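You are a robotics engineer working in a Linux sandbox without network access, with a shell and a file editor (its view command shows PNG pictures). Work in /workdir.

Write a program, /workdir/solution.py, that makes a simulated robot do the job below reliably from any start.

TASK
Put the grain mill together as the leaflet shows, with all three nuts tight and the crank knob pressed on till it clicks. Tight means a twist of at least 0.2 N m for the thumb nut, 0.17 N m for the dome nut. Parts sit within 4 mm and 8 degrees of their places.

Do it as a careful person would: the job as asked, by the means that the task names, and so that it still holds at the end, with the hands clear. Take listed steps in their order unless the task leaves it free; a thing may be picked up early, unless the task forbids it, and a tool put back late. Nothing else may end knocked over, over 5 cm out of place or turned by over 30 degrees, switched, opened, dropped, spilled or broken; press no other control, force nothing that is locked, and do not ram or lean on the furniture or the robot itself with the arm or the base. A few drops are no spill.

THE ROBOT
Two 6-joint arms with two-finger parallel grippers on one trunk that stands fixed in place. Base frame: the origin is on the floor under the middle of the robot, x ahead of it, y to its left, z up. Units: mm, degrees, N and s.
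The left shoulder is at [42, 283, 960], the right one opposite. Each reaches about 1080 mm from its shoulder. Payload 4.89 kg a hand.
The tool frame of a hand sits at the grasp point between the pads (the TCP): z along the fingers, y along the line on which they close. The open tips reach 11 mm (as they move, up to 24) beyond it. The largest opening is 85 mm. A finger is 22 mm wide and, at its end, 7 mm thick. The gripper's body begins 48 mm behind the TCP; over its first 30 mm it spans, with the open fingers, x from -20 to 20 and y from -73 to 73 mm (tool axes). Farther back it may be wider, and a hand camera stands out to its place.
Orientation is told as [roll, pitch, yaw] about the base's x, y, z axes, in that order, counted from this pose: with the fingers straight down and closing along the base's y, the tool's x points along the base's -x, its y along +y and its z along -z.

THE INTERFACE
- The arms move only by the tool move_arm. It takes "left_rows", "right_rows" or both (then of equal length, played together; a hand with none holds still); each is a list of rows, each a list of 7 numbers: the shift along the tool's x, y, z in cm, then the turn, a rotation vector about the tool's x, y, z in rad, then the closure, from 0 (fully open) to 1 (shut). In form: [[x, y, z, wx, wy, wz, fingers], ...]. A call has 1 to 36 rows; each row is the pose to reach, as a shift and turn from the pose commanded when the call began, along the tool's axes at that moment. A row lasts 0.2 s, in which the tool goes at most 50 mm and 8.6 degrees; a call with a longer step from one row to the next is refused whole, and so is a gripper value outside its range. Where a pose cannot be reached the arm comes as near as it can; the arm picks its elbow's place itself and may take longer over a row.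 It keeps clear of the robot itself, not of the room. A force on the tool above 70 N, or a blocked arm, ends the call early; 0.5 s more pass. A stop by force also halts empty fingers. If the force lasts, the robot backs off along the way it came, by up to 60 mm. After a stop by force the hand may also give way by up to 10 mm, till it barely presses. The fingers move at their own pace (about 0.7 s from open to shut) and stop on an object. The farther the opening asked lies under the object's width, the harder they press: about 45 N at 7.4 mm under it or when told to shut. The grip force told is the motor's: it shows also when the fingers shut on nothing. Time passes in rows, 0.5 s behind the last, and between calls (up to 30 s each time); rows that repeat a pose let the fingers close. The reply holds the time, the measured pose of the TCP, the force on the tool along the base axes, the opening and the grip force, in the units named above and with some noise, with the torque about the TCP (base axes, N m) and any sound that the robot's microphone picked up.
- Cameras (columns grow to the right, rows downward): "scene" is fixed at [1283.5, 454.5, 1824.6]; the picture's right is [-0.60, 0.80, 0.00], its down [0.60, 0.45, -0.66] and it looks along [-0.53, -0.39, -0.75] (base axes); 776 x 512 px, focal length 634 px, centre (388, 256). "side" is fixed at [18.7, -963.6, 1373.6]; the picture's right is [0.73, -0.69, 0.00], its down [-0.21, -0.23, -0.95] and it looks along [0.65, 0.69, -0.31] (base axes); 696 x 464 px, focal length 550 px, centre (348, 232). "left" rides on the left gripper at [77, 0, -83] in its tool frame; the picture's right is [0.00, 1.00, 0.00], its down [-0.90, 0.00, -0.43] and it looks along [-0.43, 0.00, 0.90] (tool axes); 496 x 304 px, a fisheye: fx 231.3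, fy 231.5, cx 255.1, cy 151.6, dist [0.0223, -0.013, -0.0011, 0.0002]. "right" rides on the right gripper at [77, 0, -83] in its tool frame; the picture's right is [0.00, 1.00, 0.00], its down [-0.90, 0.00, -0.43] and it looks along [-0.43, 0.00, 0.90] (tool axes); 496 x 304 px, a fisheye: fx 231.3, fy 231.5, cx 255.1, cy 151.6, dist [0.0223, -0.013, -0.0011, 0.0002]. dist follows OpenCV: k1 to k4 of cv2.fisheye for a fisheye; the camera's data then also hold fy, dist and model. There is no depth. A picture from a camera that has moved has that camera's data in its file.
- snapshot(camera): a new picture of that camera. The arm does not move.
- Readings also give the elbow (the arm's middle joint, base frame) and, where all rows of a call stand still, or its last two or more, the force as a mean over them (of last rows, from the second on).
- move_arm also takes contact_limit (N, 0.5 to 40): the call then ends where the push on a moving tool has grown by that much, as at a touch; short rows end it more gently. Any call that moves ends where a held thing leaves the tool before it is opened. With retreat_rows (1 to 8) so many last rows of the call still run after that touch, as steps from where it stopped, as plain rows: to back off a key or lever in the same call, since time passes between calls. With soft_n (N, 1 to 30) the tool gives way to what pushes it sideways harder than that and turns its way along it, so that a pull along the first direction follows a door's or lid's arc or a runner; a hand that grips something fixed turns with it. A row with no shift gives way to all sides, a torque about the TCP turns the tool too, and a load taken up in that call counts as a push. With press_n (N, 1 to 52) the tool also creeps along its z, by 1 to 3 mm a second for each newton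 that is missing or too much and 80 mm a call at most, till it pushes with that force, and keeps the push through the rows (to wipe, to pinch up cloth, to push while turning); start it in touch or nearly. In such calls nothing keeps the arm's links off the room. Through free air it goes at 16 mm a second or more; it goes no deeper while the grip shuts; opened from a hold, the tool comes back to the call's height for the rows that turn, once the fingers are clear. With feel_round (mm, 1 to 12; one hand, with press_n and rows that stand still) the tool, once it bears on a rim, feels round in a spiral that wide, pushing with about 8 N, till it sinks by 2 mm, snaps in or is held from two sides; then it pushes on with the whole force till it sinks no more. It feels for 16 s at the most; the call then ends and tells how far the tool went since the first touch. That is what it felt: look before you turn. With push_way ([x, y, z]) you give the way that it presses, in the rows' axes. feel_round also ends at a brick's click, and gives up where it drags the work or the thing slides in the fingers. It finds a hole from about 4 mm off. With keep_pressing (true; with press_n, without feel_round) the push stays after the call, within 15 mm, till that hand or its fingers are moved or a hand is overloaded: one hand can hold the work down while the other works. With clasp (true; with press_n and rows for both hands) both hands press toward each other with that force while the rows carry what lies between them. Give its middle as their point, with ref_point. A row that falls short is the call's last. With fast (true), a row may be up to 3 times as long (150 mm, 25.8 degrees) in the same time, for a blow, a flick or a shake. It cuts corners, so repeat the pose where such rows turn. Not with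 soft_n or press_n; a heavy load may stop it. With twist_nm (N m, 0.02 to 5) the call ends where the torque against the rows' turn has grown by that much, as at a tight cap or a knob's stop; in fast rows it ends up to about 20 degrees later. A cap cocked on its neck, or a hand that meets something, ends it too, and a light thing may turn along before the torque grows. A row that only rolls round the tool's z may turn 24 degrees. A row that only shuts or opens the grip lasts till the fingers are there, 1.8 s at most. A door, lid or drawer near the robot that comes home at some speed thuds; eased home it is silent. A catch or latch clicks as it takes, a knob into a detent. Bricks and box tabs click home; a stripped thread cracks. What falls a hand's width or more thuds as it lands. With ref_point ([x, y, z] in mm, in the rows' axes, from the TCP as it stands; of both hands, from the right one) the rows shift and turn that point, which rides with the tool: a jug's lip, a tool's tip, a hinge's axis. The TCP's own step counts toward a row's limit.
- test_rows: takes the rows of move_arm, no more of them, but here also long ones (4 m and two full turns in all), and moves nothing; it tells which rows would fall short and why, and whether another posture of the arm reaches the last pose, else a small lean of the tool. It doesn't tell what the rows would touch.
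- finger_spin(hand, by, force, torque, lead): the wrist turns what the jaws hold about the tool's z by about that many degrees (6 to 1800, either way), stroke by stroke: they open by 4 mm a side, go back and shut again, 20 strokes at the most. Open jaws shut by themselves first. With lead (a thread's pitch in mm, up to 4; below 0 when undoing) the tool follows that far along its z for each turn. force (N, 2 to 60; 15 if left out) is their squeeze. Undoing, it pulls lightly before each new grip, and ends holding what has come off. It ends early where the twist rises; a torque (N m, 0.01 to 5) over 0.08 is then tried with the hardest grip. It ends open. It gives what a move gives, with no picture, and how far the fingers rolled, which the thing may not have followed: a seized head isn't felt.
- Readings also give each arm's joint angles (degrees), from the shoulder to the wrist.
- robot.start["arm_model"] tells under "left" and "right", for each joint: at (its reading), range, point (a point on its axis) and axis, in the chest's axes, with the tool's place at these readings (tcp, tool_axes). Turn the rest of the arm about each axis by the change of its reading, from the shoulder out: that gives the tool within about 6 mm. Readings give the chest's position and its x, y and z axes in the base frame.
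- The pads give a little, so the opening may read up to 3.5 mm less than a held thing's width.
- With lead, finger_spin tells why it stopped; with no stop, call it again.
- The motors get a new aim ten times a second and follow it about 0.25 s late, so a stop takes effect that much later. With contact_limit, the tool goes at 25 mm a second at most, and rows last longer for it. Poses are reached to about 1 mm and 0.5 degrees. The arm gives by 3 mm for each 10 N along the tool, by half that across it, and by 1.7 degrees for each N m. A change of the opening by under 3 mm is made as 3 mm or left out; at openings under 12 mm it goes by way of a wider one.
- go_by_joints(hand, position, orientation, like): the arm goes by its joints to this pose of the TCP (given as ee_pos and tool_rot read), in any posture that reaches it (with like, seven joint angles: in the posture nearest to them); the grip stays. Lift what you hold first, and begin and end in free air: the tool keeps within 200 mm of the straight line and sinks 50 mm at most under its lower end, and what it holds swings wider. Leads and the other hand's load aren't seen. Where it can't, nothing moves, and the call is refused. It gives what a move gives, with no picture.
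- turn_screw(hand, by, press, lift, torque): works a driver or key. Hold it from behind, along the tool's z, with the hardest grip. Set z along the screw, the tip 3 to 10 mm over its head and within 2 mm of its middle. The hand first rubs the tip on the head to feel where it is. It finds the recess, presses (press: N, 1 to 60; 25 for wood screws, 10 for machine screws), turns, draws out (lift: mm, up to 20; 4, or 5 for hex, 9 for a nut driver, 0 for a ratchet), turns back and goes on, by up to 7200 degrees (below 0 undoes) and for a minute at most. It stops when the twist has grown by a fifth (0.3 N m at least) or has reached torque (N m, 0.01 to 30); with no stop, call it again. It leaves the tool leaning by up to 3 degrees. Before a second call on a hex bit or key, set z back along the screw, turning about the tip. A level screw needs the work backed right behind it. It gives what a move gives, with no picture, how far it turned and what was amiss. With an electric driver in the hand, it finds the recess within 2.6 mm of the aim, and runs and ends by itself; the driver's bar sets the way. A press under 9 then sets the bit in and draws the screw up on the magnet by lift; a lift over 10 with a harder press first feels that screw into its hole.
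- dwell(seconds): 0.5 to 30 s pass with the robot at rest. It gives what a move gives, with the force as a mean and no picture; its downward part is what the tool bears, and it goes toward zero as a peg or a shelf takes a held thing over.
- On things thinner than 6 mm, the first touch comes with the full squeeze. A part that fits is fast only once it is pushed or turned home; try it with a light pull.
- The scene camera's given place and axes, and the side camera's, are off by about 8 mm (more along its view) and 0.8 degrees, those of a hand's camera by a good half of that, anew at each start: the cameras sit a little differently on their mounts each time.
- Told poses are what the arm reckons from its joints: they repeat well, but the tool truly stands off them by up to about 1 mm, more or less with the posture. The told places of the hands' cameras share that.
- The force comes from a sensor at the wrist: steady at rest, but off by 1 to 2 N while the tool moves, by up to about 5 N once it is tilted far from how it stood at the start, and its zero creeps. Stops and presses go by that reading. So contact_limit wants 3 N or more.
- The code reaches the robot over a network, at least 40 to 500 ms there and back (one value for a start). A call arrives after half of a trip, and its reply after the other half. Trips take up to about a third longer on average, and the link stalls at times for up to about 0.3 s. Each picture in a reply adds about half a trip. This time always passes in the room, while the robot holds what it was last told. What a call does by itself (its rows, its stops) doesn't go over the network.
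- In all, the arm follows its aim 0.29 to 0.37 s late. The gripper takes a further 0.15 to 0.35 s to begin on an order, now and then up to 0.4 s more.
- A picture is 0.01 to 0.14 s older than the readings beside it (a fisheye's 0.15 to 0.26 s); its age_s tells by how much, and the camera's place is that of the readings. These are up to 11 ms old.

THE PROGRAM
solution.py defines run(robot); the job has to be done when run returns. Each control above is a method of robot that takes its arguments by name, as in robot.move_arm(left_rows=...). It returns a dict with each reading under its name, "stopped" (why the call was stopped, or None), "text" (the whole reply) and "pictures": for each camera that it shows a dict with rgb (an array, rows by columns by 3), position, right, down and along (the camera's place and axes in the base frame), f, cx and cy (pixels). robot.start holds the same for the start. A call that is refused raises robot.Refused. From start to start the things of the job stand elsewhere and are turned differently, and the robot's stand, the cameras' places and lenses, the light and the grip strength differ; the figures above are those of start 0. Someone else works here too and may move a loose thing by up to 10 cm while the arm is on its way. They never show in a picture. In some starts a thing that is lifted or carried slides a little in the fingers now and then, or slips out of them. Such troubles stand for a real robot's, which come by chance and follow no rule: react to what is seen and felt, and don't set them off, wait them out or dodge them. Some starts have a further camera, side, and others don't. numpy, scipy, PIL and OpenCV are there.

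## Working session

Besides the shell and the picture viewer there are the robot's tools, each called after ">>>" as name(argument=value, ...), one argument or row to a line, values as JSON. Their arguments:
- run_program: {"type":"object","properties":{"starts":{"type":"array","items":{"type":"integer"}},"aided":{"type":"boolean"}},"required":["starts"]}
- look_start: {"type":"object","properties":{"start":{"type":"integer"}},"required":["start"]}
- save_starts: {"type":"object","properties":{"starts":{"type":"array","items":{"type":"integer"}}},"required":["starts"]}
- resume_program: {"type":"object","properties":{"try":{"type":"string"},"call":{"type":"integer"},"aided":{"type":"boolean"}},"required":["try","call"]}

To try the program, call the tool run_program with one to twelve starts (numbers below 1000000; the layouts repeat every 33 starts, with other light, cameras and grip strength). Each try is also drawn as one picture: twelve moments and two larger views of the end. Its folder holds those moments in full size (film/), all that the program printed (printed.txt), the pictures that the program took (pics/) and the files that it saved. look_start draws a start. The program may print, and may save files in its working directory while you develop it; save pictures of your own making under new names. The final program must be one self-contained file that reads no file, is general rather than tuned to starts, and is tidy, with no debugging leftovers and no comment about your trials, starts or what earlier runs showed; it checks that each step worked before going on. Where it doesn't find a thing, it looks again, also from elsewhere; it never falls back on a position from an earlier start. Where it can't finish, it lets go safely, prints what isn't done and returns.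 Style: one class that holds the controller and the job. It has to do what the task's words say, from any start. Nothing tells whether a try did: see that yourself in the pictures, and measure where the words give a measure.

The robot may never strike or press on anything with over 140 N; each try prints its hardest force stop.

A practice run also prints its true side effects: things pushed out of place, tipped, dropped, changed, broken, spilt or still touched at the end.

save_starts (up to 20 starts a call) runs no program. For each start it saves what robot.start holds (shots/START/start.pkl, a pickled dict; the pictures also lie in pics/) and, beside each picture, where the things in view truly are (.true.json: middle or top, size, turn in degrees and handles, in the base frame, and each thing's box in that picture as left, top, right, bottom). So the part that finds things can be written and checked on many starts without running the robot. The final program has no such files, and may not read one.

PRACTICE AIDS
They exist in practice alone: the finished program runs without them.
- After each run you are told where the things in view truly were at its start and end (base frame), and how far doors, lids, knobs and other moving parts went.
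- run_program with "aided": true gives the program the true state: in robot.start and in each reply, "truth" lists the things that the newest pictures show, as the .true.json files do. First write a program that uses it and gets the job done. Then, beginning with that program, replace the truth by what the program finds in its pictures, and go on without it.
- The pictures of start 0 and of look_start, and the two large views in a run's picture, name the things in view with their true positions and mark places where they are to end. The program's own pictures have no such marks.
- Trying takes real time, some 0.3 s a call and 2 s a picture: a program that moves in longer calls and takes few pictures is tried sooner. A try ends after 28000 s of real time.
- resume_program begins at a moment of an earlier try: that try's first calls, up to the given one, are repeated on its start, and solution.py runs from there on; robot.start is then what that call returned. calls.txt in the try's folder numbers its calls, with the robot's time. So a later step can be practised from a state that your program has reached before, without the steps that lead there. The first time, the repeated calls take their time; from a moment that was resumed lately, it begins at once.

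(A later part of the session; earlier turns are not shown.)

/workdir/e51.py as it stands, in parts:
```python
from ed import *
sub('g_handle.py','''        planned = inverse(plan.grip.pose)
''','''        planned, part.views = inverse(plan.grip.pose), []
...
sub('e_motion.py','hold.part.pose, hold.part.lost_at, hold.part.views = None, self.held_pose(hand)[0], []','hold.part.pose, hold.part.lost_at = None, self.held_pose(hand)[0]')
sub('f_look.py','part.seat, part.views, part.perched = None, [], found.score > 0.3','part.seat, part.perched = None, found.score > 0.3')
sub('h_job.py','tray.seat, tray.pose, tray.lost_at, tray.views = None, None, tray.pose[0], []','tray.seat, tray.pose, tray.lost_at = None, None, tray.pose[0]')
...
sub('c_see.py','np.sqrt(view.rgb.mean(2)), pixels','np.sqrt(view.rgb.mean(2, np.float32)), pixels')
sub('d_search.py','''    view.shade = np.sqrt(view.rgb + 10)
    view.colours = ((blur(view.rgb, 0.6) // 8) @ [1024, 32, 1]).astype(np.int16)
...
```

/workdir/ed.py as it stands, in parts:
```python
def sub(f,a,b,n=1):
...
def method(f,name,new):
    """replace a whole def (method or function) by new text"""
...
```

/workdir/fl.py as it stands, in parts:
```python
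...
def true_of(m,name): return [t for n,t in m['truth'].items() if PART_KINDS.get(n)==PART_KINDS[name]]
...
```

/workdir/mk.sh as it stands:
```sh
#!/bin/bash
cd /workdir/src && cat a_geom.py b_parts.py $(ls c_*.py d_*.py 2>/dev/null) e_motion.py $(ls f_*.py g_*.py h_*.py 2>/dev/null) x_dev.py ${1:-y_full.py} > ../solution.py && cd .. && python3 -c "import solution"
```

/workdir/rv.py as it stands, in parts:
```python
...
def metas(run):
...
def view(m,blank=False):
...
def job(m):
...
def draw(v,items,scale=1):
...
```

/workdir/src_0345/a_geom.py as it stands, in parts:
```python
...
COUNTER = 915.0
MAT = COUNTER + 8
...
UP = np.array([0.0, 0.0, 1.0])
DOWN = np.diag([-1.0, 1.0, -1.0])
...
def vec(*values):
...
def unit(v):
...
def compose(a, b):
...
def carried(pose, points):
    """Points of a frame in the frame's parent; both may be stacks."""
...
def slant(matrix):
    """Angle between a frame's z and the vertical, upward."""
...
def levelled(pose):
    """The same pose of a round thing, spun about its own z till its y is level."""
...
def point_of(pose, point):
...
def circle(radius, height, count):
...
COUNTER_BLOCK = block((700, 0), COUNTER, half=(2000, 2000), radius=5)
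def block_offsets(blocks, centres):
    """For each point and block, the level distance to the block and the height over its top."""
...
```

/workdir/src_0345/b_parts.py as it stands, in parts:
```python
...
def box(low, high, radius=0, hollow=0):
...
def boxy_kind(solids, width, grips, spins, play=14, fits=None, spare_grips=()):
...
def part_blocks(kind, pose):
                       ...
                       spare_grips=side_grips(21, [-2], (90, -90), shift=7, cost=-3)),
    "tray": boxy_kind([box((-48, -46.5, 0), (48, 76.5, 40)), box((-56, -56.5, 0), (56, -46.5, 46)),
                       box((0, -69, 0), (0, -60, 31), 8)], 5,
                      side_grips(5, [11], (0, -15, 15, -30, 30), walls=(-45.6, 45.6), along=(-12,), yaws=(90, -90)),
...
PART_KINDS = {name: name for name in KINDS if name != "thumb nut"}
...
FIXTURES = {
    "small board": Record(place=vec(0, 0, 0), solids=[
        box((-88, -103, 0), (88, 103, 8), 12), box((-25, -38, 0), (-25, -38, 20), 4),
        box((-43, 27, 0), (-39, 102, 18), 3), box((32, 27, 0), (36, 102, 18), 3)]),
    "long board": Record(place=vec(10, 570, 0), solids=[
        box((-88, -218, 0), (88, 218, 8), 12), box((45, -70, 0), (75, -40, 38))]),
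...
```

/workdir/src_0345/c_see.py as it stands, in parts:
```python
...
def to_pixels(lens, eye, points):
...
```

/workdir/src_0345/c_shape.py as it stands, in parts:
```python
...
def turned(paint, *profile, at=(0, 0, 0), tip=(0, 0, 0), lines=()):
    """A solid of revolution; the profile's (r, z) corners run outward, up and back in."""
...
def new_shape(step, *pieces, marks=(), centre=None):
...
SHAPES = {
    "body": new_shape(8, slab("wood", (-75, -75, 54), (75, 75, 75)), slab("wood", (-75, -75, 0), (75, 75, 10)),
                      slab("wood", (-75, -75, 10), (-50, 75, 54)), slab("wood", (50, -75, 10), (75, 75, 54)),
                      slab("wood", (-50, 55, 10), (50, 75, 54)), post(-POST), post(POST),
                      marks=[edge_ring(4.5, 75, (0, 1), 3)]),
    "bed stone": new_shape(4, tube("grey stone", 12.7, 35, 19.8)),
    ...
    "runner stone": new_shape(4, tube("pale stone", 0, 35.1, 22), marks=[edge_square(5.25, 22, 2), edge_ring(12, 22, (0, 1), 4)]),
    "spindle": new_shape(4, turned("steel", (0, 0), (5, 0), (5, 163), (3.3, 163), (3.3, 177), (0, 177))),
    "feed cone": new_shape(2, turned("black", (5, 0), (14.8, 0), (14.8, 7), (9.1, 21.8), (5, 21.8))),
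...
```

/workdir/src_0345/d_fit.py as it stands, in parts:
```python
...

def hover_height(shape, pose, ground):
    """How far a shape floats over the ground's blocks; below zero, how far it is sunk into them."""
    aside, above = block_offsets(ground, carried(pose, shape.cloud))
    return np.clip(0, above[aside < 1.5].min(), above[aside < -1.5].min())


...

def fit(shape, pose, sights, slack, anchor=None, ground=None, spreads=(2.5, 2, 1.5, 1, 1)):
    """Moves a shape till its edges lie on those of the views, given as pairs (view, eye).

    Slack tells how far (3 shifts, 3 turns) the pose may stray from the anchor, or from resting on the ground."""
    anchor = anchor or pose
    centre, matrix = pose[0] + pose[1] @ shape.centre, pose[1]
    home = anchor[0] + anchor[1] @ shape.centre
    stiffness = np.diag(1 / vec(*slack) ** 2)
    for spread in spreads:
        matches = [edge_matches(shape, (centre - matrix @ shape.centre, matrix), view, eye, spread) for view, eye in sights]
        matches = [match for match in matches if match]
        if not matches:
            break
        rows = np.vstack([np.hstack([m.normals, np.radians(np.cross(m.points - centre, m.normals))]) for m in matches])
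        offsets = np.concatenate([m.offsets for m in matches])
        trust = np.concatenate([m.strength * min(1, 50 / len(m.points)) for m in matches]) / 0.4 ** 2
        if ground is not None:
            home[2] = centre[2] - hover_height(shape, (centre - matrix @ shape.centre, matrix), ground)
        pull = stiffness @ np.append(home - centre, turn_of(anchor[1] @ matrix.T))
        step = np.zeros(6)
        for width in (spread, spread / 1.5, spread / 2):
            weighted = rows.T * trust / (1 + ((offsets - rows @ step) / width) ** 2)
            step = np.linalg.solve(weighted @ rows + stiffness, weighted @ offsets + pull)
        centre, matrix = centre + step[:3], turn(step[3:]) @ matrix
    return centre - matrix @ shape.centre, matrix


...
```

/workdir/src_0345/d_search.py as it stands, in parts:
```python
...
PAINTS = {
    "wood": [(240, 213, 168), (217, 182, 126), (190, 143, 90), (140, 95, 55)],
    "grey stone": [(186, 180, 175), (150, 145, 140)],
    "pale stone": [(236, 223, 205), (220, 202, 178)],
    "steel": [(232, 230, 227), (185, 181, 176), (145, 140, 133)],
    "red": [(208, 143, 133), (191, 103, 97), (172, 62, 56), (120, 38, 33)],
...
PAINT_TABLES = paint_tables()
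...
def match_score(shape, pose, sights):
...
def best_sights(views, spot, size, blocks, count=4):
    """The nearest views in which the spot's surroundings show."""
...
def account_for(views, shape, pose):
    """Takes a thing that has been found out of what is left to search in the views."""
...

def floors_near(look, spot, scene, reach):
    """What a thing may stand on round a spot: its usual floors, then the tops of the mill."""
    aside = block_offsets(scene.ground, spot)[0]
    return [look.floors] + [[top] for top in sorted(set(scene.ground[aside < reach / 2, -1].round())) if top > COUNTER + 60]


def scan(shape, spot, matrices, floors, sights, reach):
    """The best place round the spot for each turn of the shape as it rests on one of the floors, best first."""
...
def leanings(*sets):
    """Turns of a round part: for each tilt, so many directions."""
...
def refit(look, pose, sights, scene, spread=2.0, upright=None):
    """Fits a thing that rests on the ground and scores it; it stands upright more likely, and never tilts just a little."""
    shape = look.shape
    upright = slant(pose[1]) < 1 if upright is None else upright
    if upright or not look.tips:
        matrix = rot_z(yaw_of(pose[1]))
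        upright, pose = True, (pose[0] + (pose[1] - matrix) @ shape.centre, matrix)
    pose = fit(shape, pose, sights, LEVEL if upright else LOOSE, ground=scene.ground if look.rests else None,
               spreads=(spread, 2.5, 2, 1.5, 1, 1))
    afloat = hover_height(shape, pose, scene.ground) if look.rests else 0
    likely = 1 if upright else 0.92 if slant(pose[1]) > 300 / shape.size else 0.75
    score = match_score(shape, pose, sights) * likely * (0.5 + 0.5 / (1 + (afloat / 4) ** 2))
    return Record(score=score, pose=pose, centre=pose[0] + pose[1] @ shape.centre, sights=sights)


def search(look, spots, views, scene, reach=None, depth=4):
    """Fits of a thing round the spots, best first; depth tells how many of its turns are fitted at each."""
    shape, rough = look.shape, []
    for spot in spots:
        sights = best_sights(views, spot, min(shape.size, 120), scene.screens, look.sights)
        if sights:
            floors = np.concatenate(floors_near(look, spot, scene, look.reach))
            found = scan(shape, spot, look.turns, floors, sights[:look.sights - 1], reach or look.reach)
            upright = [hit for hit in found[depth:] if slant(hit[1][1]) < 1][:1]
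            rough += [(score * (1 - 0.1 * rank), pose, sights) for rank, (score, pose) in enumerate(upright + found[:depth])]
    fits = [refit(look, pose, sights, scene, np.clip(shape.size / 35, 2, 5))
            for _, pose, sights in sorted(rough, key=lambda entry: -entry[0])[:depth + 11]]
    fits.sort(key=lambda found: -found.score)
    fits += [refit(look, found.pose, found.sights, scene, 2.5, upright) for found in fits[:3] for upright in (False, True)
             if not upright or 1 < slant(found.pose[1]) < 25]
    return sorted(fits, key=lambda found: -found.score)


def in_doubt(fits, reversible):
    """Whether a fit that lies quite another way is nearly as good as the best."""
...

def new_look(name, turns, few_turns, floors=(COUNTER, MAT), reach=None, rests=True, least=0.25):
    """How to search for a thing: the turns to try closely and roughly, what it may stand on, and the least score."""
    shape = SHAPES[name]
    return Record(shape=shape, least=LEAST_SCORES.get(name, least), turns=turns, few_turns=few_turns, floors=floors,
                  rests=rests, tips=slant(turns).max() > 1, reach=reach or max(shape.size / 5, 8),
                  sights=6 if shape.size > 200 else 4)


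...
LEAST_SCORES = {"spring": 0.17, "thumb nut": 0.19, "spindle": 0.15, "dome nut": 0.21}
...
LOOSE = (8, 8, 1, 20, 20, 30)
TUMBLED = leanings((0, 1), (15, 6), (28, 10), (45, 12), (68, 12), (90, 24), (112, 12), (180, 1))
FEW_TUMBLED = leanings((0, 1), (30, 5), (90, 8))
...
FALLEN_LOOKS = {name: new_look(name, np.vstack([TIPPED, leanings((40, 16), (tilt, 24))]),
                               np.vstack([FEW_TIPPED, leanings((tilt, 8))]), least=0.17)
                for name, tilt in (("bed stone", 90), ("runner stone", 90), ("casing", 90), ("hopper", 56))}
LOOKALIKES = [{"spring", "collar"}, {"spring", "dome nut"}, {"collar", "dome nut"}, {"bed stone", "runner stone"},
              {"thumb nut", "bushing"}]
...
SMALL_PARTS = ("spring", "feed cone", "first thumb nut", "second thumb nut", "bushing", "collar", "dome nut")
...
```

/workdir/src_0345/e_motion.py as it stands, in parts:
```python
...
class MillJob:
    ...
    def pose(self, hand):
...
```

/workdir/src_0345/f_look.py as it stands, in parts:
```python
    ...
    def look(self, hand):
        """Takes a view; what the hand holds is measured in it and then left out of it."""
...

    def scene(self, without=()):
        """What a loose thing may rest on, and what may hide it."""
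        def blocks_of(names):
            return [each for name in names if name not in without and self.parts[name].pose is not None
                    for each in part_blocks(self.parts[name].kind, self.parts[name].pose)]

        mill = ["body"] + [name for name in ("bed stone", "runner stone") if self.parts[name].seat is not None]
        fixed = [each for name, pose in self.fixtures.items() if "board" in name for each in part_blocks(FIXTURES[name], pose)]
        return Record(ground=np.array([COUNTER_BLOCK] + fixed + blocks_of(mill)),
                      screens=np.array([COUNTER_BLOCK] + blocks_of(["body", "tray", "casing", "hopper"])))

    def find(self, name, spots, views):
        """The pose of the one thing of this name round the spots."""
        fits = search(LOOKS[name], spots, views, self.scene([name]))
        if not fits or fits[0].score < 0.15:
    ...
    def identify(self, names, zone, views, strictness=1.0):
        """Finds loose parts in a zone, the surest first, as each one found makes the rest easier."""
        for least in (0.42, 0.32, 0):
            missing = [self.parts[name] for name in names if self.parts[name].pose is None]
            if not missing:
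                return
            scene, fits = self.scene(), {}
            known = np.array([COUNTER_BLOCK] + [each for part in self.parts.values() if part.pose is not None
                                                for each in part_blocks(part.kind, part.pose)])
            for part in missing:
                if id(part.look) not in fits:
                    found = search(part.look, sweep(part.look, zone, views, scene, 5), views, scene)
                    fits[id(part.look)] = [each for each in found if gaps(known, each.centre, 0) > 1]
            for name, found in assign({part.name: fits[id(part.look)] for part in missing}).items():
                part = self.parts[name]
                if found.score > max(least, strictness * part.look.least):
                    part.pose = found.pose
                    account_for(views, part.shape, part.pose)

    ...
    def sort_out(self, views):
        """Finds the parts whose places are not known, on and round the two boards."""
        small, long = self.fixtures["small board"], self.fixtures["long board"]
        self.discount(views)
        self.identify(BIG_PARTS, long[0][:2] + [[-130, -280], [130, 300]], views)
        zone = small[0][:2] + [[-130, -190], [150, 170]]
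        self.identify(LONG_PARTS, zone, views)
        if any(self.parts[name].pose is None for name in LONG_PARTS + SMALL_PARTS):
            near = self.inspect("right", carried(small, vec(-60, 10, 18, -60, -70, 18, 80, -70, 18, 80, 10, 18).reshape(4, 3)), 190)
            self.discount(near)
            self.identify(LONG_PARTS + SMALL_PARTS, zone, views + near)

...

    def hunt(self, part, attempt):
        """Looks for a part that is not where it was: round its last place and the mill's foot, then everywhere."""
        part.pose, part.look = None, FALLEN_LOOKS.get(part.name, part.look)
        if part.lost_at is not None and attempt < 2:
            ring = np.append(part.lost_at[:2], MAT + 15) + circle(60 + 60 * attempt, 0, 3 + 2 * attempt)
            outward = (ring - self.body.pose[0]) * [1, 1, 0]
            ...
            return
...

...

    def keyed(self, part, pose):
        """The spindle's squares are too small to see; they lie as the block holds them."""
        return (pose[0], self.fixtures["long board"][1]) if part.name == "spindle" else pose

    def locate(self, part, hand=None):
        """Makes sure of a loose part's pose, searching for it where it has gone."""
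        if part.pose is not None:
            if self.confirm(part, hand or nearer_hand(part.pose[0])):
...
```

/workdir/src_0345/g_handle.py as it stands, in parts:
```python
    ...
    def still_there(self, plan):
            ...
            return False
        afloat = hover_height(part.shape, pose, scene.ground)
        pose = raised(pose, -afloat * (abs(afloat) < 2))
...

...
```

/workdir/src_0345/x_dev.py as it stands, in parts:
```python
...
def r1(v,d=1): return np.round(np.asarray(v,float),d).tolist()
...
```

View /workdir/v_f.png

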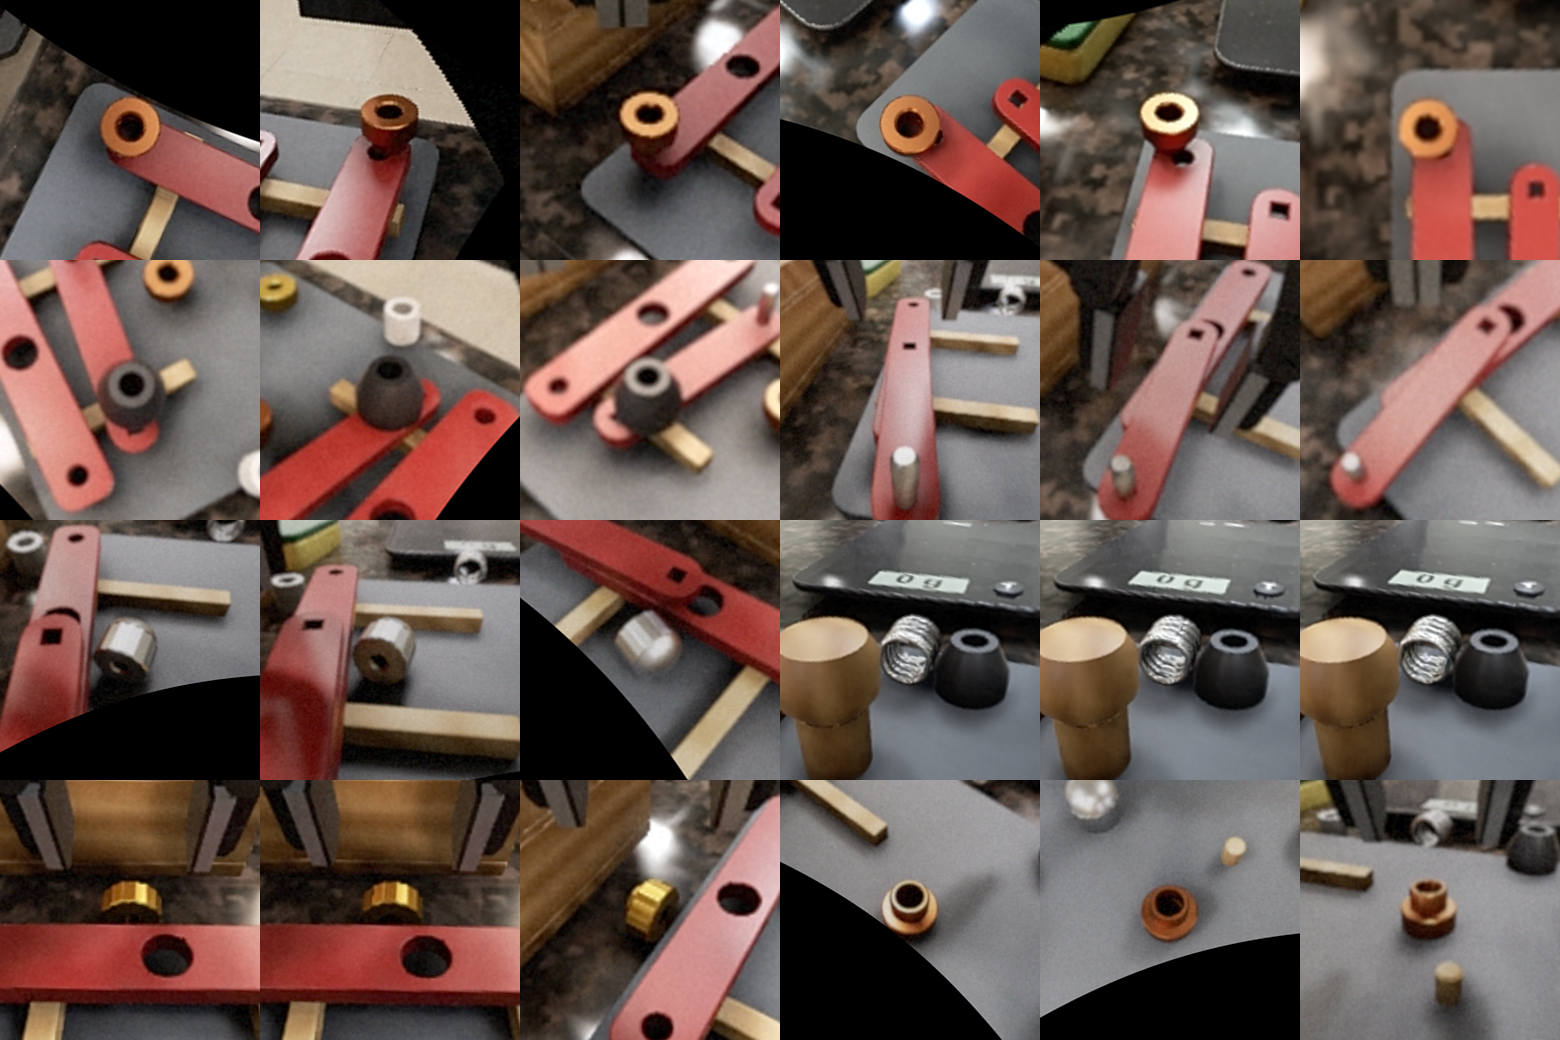

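```bash
cd /workdir; export OMP_NUM_THREADS=1; cat > e1.py <<'E'
from ed import *
sub('c_shape.py','''"spindle": new_shape(4, turned("steel", (0, 0), (5, 0), (5, 163), (3.3, 163), (3.3, 177), (0, 177))),''',
'''"spindle": new_shape(4, turned("steel", (0, 0), (2.5, 0), (4.2, 4), (4.2, 37.5), (6.7, 39), (6.7, 57), (5, 58), (5, 163),
                                   (3.3, 163), (3.3, 177), (0, 177))),''')
sub('b_parts.py','''    "tray": boxy_kind([box((-48, -46.5, 0), (48, 76.5, 40)), box((-56, -56.5, 0), (56, -46.5, 46)),
                       box((0, -69, 0), (0, -60, 31), 8)], 5,''',
'''    "tray": boxy_kind([box((-48, -46.5, 0), (48, 76.5, 4)), box((-56, -56.5, 0), (56, -46.5, 46)),
                       *[box((x, -44, 0), (x, 74, 40), 2.5) for x in (-45.5, 45.5)],
                       *[box((-45.5, y, 0), (45.5, y, 40), 2.5) for y in (-44, 74)], box((0, -69, 0), (0, -60, 31), 8)], 5,''')
method('d_fit.py','hover_height','''
def hover_height(shape, pose, scene):
    """How far a shape floats over the ground, or over the shelf that it is nearest to; below zero it is sunk in."""
    cloud = carried(pose, shape.cloud)
    aside, above = block_offsets(scene.ground, cloud)
    height = np.clip(0, above[aside < 1.5].min(), above[aside < -1.5].min())
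    aside, above = block_offsets(scene.shelves, cloud)
    return min([height, *np.where(aside < 0, above, height).min(0, initial=height)], key=abs)
''')
sub('d_fit.py','anchor=None, ground=None,','anchor=None, scene=None,')
sub('d_fit.py','or from resting on the ground.','or from resting in the scene.')
sub('d_fit.py','if ground is not None:','if scene:')
sub('d_fit.py','matrix), ground)','matrix), scene)')
method('d_search.py','floors_near','''
def floors_near(look, spot, scene, reach):
    """What a thing may stand on round a spot: its usual floors, then the tops of the shelves."""
    near = block_offsets(scene.shelves, spot)[0] < reach / 2 + look.shape.size / 5
    tops = sorted(scene.shelves[near, -1])
    return [look.floors] + [[top] for top, lower in zip(tops, [MAT] + tops) if top > lower + 2.5]
''')
sub('d_search.py','ground=scene.ground if look.rests else None','scene=look.rests and scene')
sub('d_search.py','hover_height(shape, pose, scene.ground)','hover_height(shape, pose, scene)')
sub('g_handle.py','hover_height(part.shape, pose, scene.ground)','hover_height(part.shape, pose, scene)')
method('f_look.py','scene','''
    def scene(self, without=()):
        """What these loose things may rest on, and what may hide them; one that has fallen may lie on anything."""
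        def blocks_of(names):
            return [each for name in names if name not in without and self.parts[name].pose is not None
                    for each in part_blocks(self.parts[name].kind, self.parts[name].pose)]

        boards = [part_blocks(FIXTURES[name], pose) for name, pose in self.fixtures.items() if "board" in name]
        mats, rests = [board[0] for board in boards], [each for board in boards for each in board[1:]]
        fallen = any(part.lost_at is not None for part in self.parts.values() if part.name in without)
        return Record(ground=np.array([COUNTER_BLOCK] + mats + ([] if fallen else rests)),
                      shelves=np.reshape(rests + blocks_of(set(self.parts) - set(SMALL_PARTS)) if fallen else [], (-1, 8)),
                      screens=np.array([COUNTER_BLOCK] + blocks_of(["body", "tray", "casing", "hopper"])))
''')
sub('f_look.py','scene, fits = self.scene(), {}','scene, fits = self.scene([part.name for part in missing]), {}')
sub('d_search.py','''    return sorted(fits, key=lambda found: -found.score)


def in_doubt''','''    fits += [refit(look, compose(found.pose, shift), found.sights, scene) for found in fits[:1] for shift in look.shifts
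             if slant(found.pose[1]) > 20]
    return sorted(fits, key=lambda found: -found.score)


def in_doubt''')
method('d_search.py','new_look','''
def new_look(name, turns, few_turns, floors=(COUNTER, MAT), reach=None, rests=True, least=None, shifts=()):
    """How to search for a thing: the turns to try closely and roughly, what it may stand on, and the least score.

    Shifts are moves of the thing that hardly change its outline when it lies."""
    shape = SHAPES[name]
    return Record(shape=shape, least=least or LEAST_SCORES.get(name, 0.25), turns=turns, few_turns=few_turns, floors=floors,
                  rests=rests, tips=slant(turns).max() > 1, reach=reach or max(shape.size / 5, 8), shifts=shifts,
                  sights=6 if shape.size > 200 else 4)
''')
sub('d_search.py','''LOOKALIKES = ''','''FALLEN_LOOKS["spindle"] = new_look(
    "spindle", leanings((0, 1), (65, 40), (78, 60), (90, 90), (102, 60), (115, 40)), leanings((0, 1), (90, 45)), reach=24,
    least=0.2, shifts=[(z * UP + flip * 177 * UP, DOWN if flip else np.eye(3)) for z in range(-20, 21, 4) for flip in (0, 1)])
LOOKALIKES = ''')
sub('d_search.py','(112, 12), (180, 1))','(112, 12), (145, 10), (180, 1))')
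method('f_look.py','discount','''
    def discount(self, views, names=PART_KINDS):
        """Leaves what is known of these parts, and what stands round them, out of the search in some views."""
        for name in ("sponge", "leaflet"):
            account_for(views, SHAPES[name], self.fixtures[name])
        for part in self.parts.values():
            if part.pose is not None and part.name in names:
                account_for(views, part.shape, part.pose)
''')
sub('f_look.py','''            self.discount(views)
            self.identify([part.name], np.array([ring.min(0) - 85, ring.max(0) + 85])[:, :2], views, 0.75)
            return
''','''            self.find_fallen(part, np.array([ring.min(0) - 85, ring.max(0) + 85])[:, :2], views)
            return
''')
sub('f_look.py','''    def hunt(self, part, attempt):''','''    def find_fallen(self, part, zone, views):
        """Searches for a part on top of the others, and then between them."""
        for names, strictness in ((SMALL_PARTS, 1.3), (PART_KINDS, 0.75)):
            self.discount(views, names)
            self.identify([part.name], zone, views, strictness)

    def hunt(self, part, attempt):''')
sub('f_look.py','''        for least in (0.42, 0.32, 0):
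''','''        for least in (0.42, 0.32, 0)[-len(names):]:
''')
method('f_look.py','keyed','''
    def keyed(self, part, pose):
        """The spindle's squares are too small to see; they lie as the block holds them, or flat."""
        if part.name != "spindle":
            return pose
        return levelled(pose) if slant(pose[1]) > 20 else (pose[0], self.fixtures["long board"][1])
''')
E
python e1.py && ./mk.sh && cat > hu.py <<'E'
"""replays the first hunt after each drop: hu.py k n [filter]"""
from fl import *
import re
def drops(batch='038'):
    for d in sorted(glob.glob(f'runs/{batch}_start*')):
        run=os.path.basename(d); L=open(d+'/log.txt').read().split('\n')
        for k,l in enumerate(L):
            m=re.match(r'#(\d+) t\d+ DROP (.*) row.*lost at \[(.*)\]',l)
            if m:
                h=next((x for x in L[k:] if ' HUNT' in x),None)
                if h: yield run,m[2],int(m[1]),int(h.split()[0][1:]),vec(*eval(m[3])),h
if __name__=='__main__':
  for n,(run,name,a,b,lost,h) in enumerate(d for d in drops() if re.search(sys.argv[3] if len(sys.argv)>3 else '',d[0]+' '+d[1])):
    if n%int(sys.argv[2])!=int(sys.argv[1]): continue
    M=metas(run); ms=[m for c,m in M.items() if a<c<=b]; j=job(ms[0]); part=j.parts[name]; part.pose=None; part.lost_at=lost; part.look=FALLEN_LOOKS.get(name,part.look)
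    vs=[view(m) for m in ms]; ring=np.append(lost[:2],MAT+15)+circle(60,0,3); outward=(ring-j.body.pose[0])*[1,1,0]; ring+=unit(outward)*np.maximum(135-np.linalg.norm(outward,axis=1,keepdims=True),0)
    t0=time.process_time(); j.find_fallen(part,np.array([ring.min(0)-85,ring.max(0)+85])[:,:2],vs)
    ts=[t for m in ms for t in true_of(m,name)]; s='-'
    if part.pose is not None and ts:
        c=point_of(part.pose,part.shape.centre); t=min(ts,key=lambda t:np.linalg.norm(c-t['centre'])); e=np.linalg.norm(c-t['centre'])
        s=f"{'good' if e<8 else 'WRONG'} {r1(c-t['centre'])} tilt {slant(part.pose[1]):.0f}/{t['tilt']} {match_score(part.shape,part.pose,best_sights(vs,c,30,j.scene().screens)):.2f} ax {r1(part.pose[1][:,2])}"
    old=re.search(r'err \[(.*)\]',h); old='-' if not old else 'good' if np.linalg.norm(eval(old[1]))<8 else 'WRONG'
    print(run[4:],name,a,'| old',old,'| new',s,'|',[(t['centre'],t['tilt']) for t in ts[-1:]],f'{time.process_time()-t0:.0f}s',flush=True)
E
(python hu.py 0 2 'spindle|bushing|cone' > h0.txt & python hu.py 1 2 'spindle|bushing|cone' > h1.txt; wait); cat h0.txt h1.txt | sort -k2,2
```

```text
start201 bushing 553 | old WRONG | new WRONG [-64.8, -223.2, 45.0] tilt 85/0 0.39 ax [1.0, -0.2, 0.1] | [([609.0, 487.0, 932.0], 0)] 2s
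start204 bushing 222 | old - | new good [-0.0, 0.4, 0.6] tilt 0/0 0.66 ax [-0.0, -0.0, 1.0] | [([682.0, -260.0, 952.0], 0)] 2s
start207 bushing 57 | old good | new good [0.6, 0.4, 0.2] tilt 0/0 0.56 ax [-0.0, -0.0, 1.0] | [([775.0, -251.0, 932.0], 0)] 2s
start210 bushing 179 | old WRONG | new good [0.7, -1.2, -1.3] tilt 0/0 0.66 ax [-0.0, 0.0, 1.0] | [([628.0, -216.0, 952.0], 0)] 4s
start213 bushing 341 | old - | new WRONG [-58.4, 54.8, 3.8] tilt 66/180 0.25 ax [0.9, 0.0, 0.4] | [([663.0, -370.0, 932.0], 180)] 4s
start218 bushing 412 | old WRONG | new WRONG [-215.6, 332.8, -24.7] tilt 94/0 0.43 ax [1.0, -0.0, -0.1] | [([719.0, -106.0, 952.0], 0)] 3s
start227 bushing 214 | old good | new good [0.4, -0.5, -0.5] tilt 0/0 0.70 ax [-0.0, -0.0, 1.0] | [([563.0, -250.0, 932.0], 0)] 2s
start229 bushing 382 | old good | new good [-0.8, 0.4, 0.7] tilt 0/0 0.54 ax [-0.0, 0.0, 1.0] | [([656.0, -194.0, 932.0], 0)] 2s
start198 feed cone 88 | old good | new good [-0.0, -1.2, 0.2] tilt 0/0 0.46 ax [-0.0, 0.0, 1.0] | [([825.0, -290.0, 934.0], 0)] 3s
start201 feed cone 304 | old good | new good [-0.6, -0.0, 1.3] tilt 0/0 0.38 ax [-0.0, -0.0, 1.0] | [([645.0, -132.0, 934.0], 0)] 2s
start207 feed cone 258 | old good | new good [0.8, 0.0, -0.1] tilt 0/0 0.37 ax [-0.0, -0.0, 1.0] | [([773.0, -335.0, 934.0], 0)] 2s
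start210 feed cone 252 | old good | new good [0.9, -1.4, -1.6] tilt 0/0 0.35 ax [-0.0, -0.0, 1.0] | [([722.0, -333.0, 934.0], 0)] 2s
start229 feed cone 414 | old - | new - | [([609.0, -149.0, 952.0], 0)] 6s
start198 spindle 286 | old good | new good [0.6, -0.5, 0.9] tilt 0/0 0.32 ax [-0.0, 0.0, 1.0] | [([810.0, 255.0, 1011.0], 0)] 8s
start201 spindle 398 | old good | new WRONG [82.0, 28.3, -58.3] tilt 66/0 0.17 ax [-0.2, -0.9, 0.4] | [([709.0, 377.0, 1011.0], 0)] 8s
start204 spindle 44 | old WRONG | new WRONG [163.0, 65.6, -15.6] tilt 113/91 0.18 ax [0.9, 0.1, -0.4] | [([782.0, 61.0, 969.0], 91)] 7s
start210 spindle 316 | old - | new good [1.0, -0.2, 2.3] tilt 90/90 0.26 ax [-0.3, -0.9, 0.0] | [([655.0, 95.0, 928.0], 90)] 11s
start213 spindle 57 | old WRONG | new WRONG [105.0, -65.5, -33.1] tilt 73/90 0.21 ax [-0.2, 0.9, 0.3] | [([692.0, 239.0, 978.0], 90)] 8s
start218 spindle 514 | old WRONG | new good [-0.8, -0.6, 0.7] tilt 91/90 0.32 ax [-0.4, -0.9, -0.0] | [([674.0, 236.0, 969.0], 90)] 5s
start223 spindle 102 | old WRONG | new good [-0.4, -0.1, 0.1] tilt 91/90 0.41 ax [-0.7, 0.7, -0.0] | [([683.0, 286.0, 928.0], 90)] 5s
start227 spindle 245 | old WRONG | new good [0.7, -0.5, -0.4] tilt 91/90 0.35 ax [-0.0, -1.0, -0.0] | [([703.0, 116.0, 969.0], 90)] 5s
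start229 spindle 351 | old good | new good [-1.5, -1.3, 0.5] tilt 1/0 0.29 ax [-0.0, -0.0, 1.0] | [([710.0, 305.0, 1011.0], 0)] 9s
```

```bash
cd /workdir; export OMP_NUM_THREADS=1; cat > t1.py <<'E'
from hu import *
for p in PAINTS: print(f'{p:10}',' '.join(f"{PAINT_TABLES[p][(np.array(c)//8)@[1024,32,1]].mean():.2f}" for q,c in PAINTS.items()))
rows=[]
for run,name,a,b,lost,h in drops():
    if (run[-3:],name) in [('229','feed cone'),('218','bushing'),('213','bushing'),('201','bushing'),('201','spindle'),('204','spindle'),('213','spindle')]:
        M=metas(run); ms=[m for c,m in M.items() if a<c<=b]; vs=[view(m) for m in ms]; t=[t for m in ms for t in true_of(m,name)][-1]; print(run,name,lost,t['centre'],len(vs))
        ims=[]
        for v in vs:
            im=draw(v,[]); u=to_pixels(v.lens,v.eye,vec(*t['centre'])); cv2.circle(im,tuple(u.astype(int)),22,(0,255,0),1); ims.append(cv2.resize(im,None,fx=.72,fy=.72))
        rows.append(np.hstack((ims+[ims[0]*0]*3)[:3]))
cv2.imwrite('v_f.png',np.vstack(rows))
E
python t1.py
```

```text
wood       0.94 0.10 0.68 0.13 0.01 0.34 0.64 0.00 0.14 0.00 0.00 0.01
grey stone 0.12 0.65 0.80 0.72 0.00 0.18 0.09 0.02 0.75 0.00 0.21 0.01
pale stone 0.29 0.39 0.90 0.54 0.01 0.25 0.20 0.00 0.67 0.00 0.02 0.00
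steel      0.12 0.64 0.79 0.75 0.00 0.19 0.09 0.03 0.81 0.00 0.21 0.01
red        0.07 0.00 0.02 0.01 0.91 0.00 0.07 0.00 0.00 0.00 0.00 0.01
brass      0.36 0.17 0.72 0.24 0.00 0.95 0.26 0.00 0.45 0.01 0.01 0.00
copper     0.89 0.15 0.77 0.18 0.02 0.32 0.94 0.00 0.21 0.00 0.01 0.01
black      0.01 0.06 0.04 0.06 0.00 0.01 0.01 0.57 0.03 0.00 0.30 0.06
white      0.11 0.60 0.79 0.68 0.00 0.20 0.09 0.01 0.82 0.00 0.11 0.00
green      0.00 0.00 0.00 0.00 0.00 0.00 0.00 0.00 0.00 0.96 0.00 0.00
felt       0.04 0.87 0.51 0.77 0.00 0.08 0.03 0.45 0.75 0.00 0.94 0.02
granite    0.17 0.03 0.10 0.05 0.02 0.02 0.09 0.18 0.02 0.00 0.02 0.43
038_start201 spindle [ 689.  262. 1066.] [709.0, 377.0, 1011.0] 3
038_start201 bushing [ 629.  329. 1039.] [609.0, 487.0, 932.0] 3
038_start204 spindle [ 774.   -9. 1122.] [782.0, 61.0, 969.0] 3
038_start213 spindle [ 684.   21. 1095.] [692.0, 239.0, 978.0] 3
038_start213 bushing [ 645. -214. 1129.] [663.0, -370.0, 932.0] 3
038_start218 bushing [ 658.   12. 1141.] [719.0, -106.0, 952.0] 3
038_start229 feed cone [ 634.  -34. 1141.] [609.0, -149.0, 952.0] 3
```

View /workdir/v_f.png

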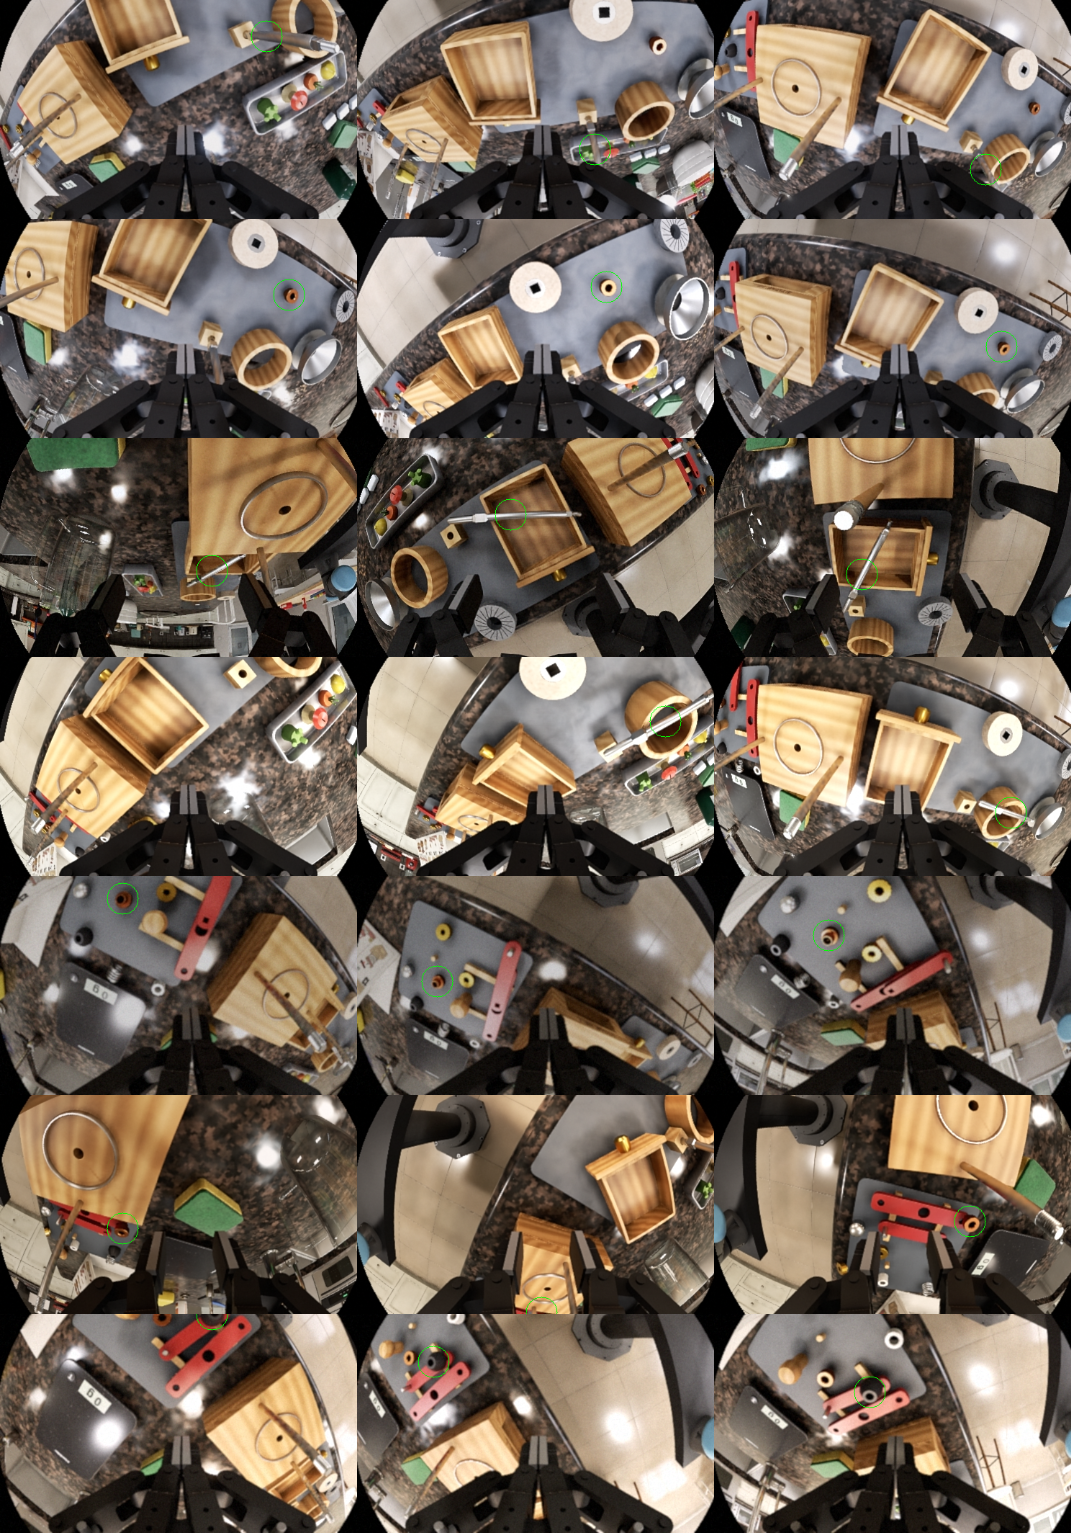

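```bash
cd /workdir; export OMP_NUM_THREADS=1; cat slips.py; python slips.py 2>&1 | tail -40 | cut -c1-220
```

```text
import glob,pickle,os,re,sys
import numpy as np
import solution
sys.modules['<run_path>']=solution
for d in sorted(glob.glob('runs/0[23]*')):
    if not os.path.exists(d+'/log.txt'): continue
    L=open(d+'/log.txt').read().split('\n')
    if not any('== 3' in l or 'mount_part' in l for l in L): continue
    try: T={t[0]:t for t in pickle.load(open(d+'/trace.pkl','rb'))}
    except Exception: T={}
    ev=[]; plan=''; n=0
    for l in L:
        if ' plan plan_' in l and 'NONE' not in l: plan=re.search(r'tilt \d+',l).group(0); n+=1; pc=int(l.split()[0][1:])
        if 'slipped out' in l and 'CLEAR' in l:
            c=int(l.split()[0][1:]); t=T.get(c); info=''
            if t:
                h='left' if 'left_rows' in t[2] else 'right'; g=[k for k in T if k>pc][0]
                z0=T[g][3][h+'_ee_pos']; z1=t[3][h+'_ee_pos']
                info=f"+{c-pc} up{z1[2]-z0[2]:.0f} side{np.hypot(z1[0]-z0[0],z1[1]-z0[1]):.0f} "+(re.search(r'row \d+',t[3]['stopped'] or 'row 0').group(0))
            ev.append(f"[{n}] {l.split('the ')[1].split(' slip')[0]} {plan} {info}")
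        if 'SLID' in l: ev.append(f'({n}s)')
    print(os.path.basename(d),n,' | '.join(ev))
029_start12 14 (6s) | (7s) | (14s) | (14s) | (14s)
029_start20 9 (7s) | (8s)
029_start29 2 (1s) | (2s)
029_start7 17 (1s) | [6] casing tilt 30 +3 up31 side0 row 6 | (7s) | (12s) | [15] dome nut tilt 15 +4 up88 side77 row 5 | (17s) | (17s)
033_start66 20 (6s) | (17s)
033_start68 18 (6s) | (7s) | (8s)
033_start69 19 [9] bridge tilt 30 +4 up162 side13 row 6 | (14s) | (19s) | (19s)
033_start76 16 (6s) | (7s)
034_start107 23 (6s) | (13s)
034_start110 7 (1s) | (7s) | [7] hopper tilt 30 +9 up185 side558 row 12
034_start113 20 (8s) | (15s) | (18s) | (19s) | (20s)
034_start115 17 (6s) | (7s)
034_start117 16 
034_start120 16 (10s)
034_start121 2 (1s) | (2s)
034_start122 16 (7s)
036_start110 17 (1s) | [14] dome nut tilt 16 +4 up208 side130 row 8
036_start121 20 (8s)
036_start133 16 (7s) | (15s)
036_start138 16 
036_start145 2 (1s)
036_start149 16 
036_start151 16 (7s)
036_start158 17 (6s)
036_start160 15 (6s)
036_start162 7 (3s)
036_start163 17 (7s) | (14s)
036_start164 19 (6s) | [12] bushing tilt 49 +4 up96 side130 row 6 | (17s)
037_start145 14 (8s) | (10s) | [13] crank tilt 15 +4 up177 side102 row 5 | [14] crank tilt 45 +4 up152 side6 row 6
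037_start160 16 (1s) | (6s)
037_start162 11 [2] spring tilt 15 +3 up29 side1 row 5 | (7s) | (8s)
037_start169 16 (6s) | (7s) | (15s)
037_start170 13 [3] runner stone tilt 0  | (7s) | (8s) | (11s) | (12s)
037_start172 16 (6s)
037_start174 16 (1s)
037_start177 17 [14] dome nut tilt 0 +4 up217 side114 row 8
037_start180 16 [1] bed stone tilt 0  | (9s)
037_start185 17 [7] hopper tilt 30 +5 up93 side190 row 6 | (14s)
037_start189 16 (6s) | (7s)
037_start192 16 (6s)
```

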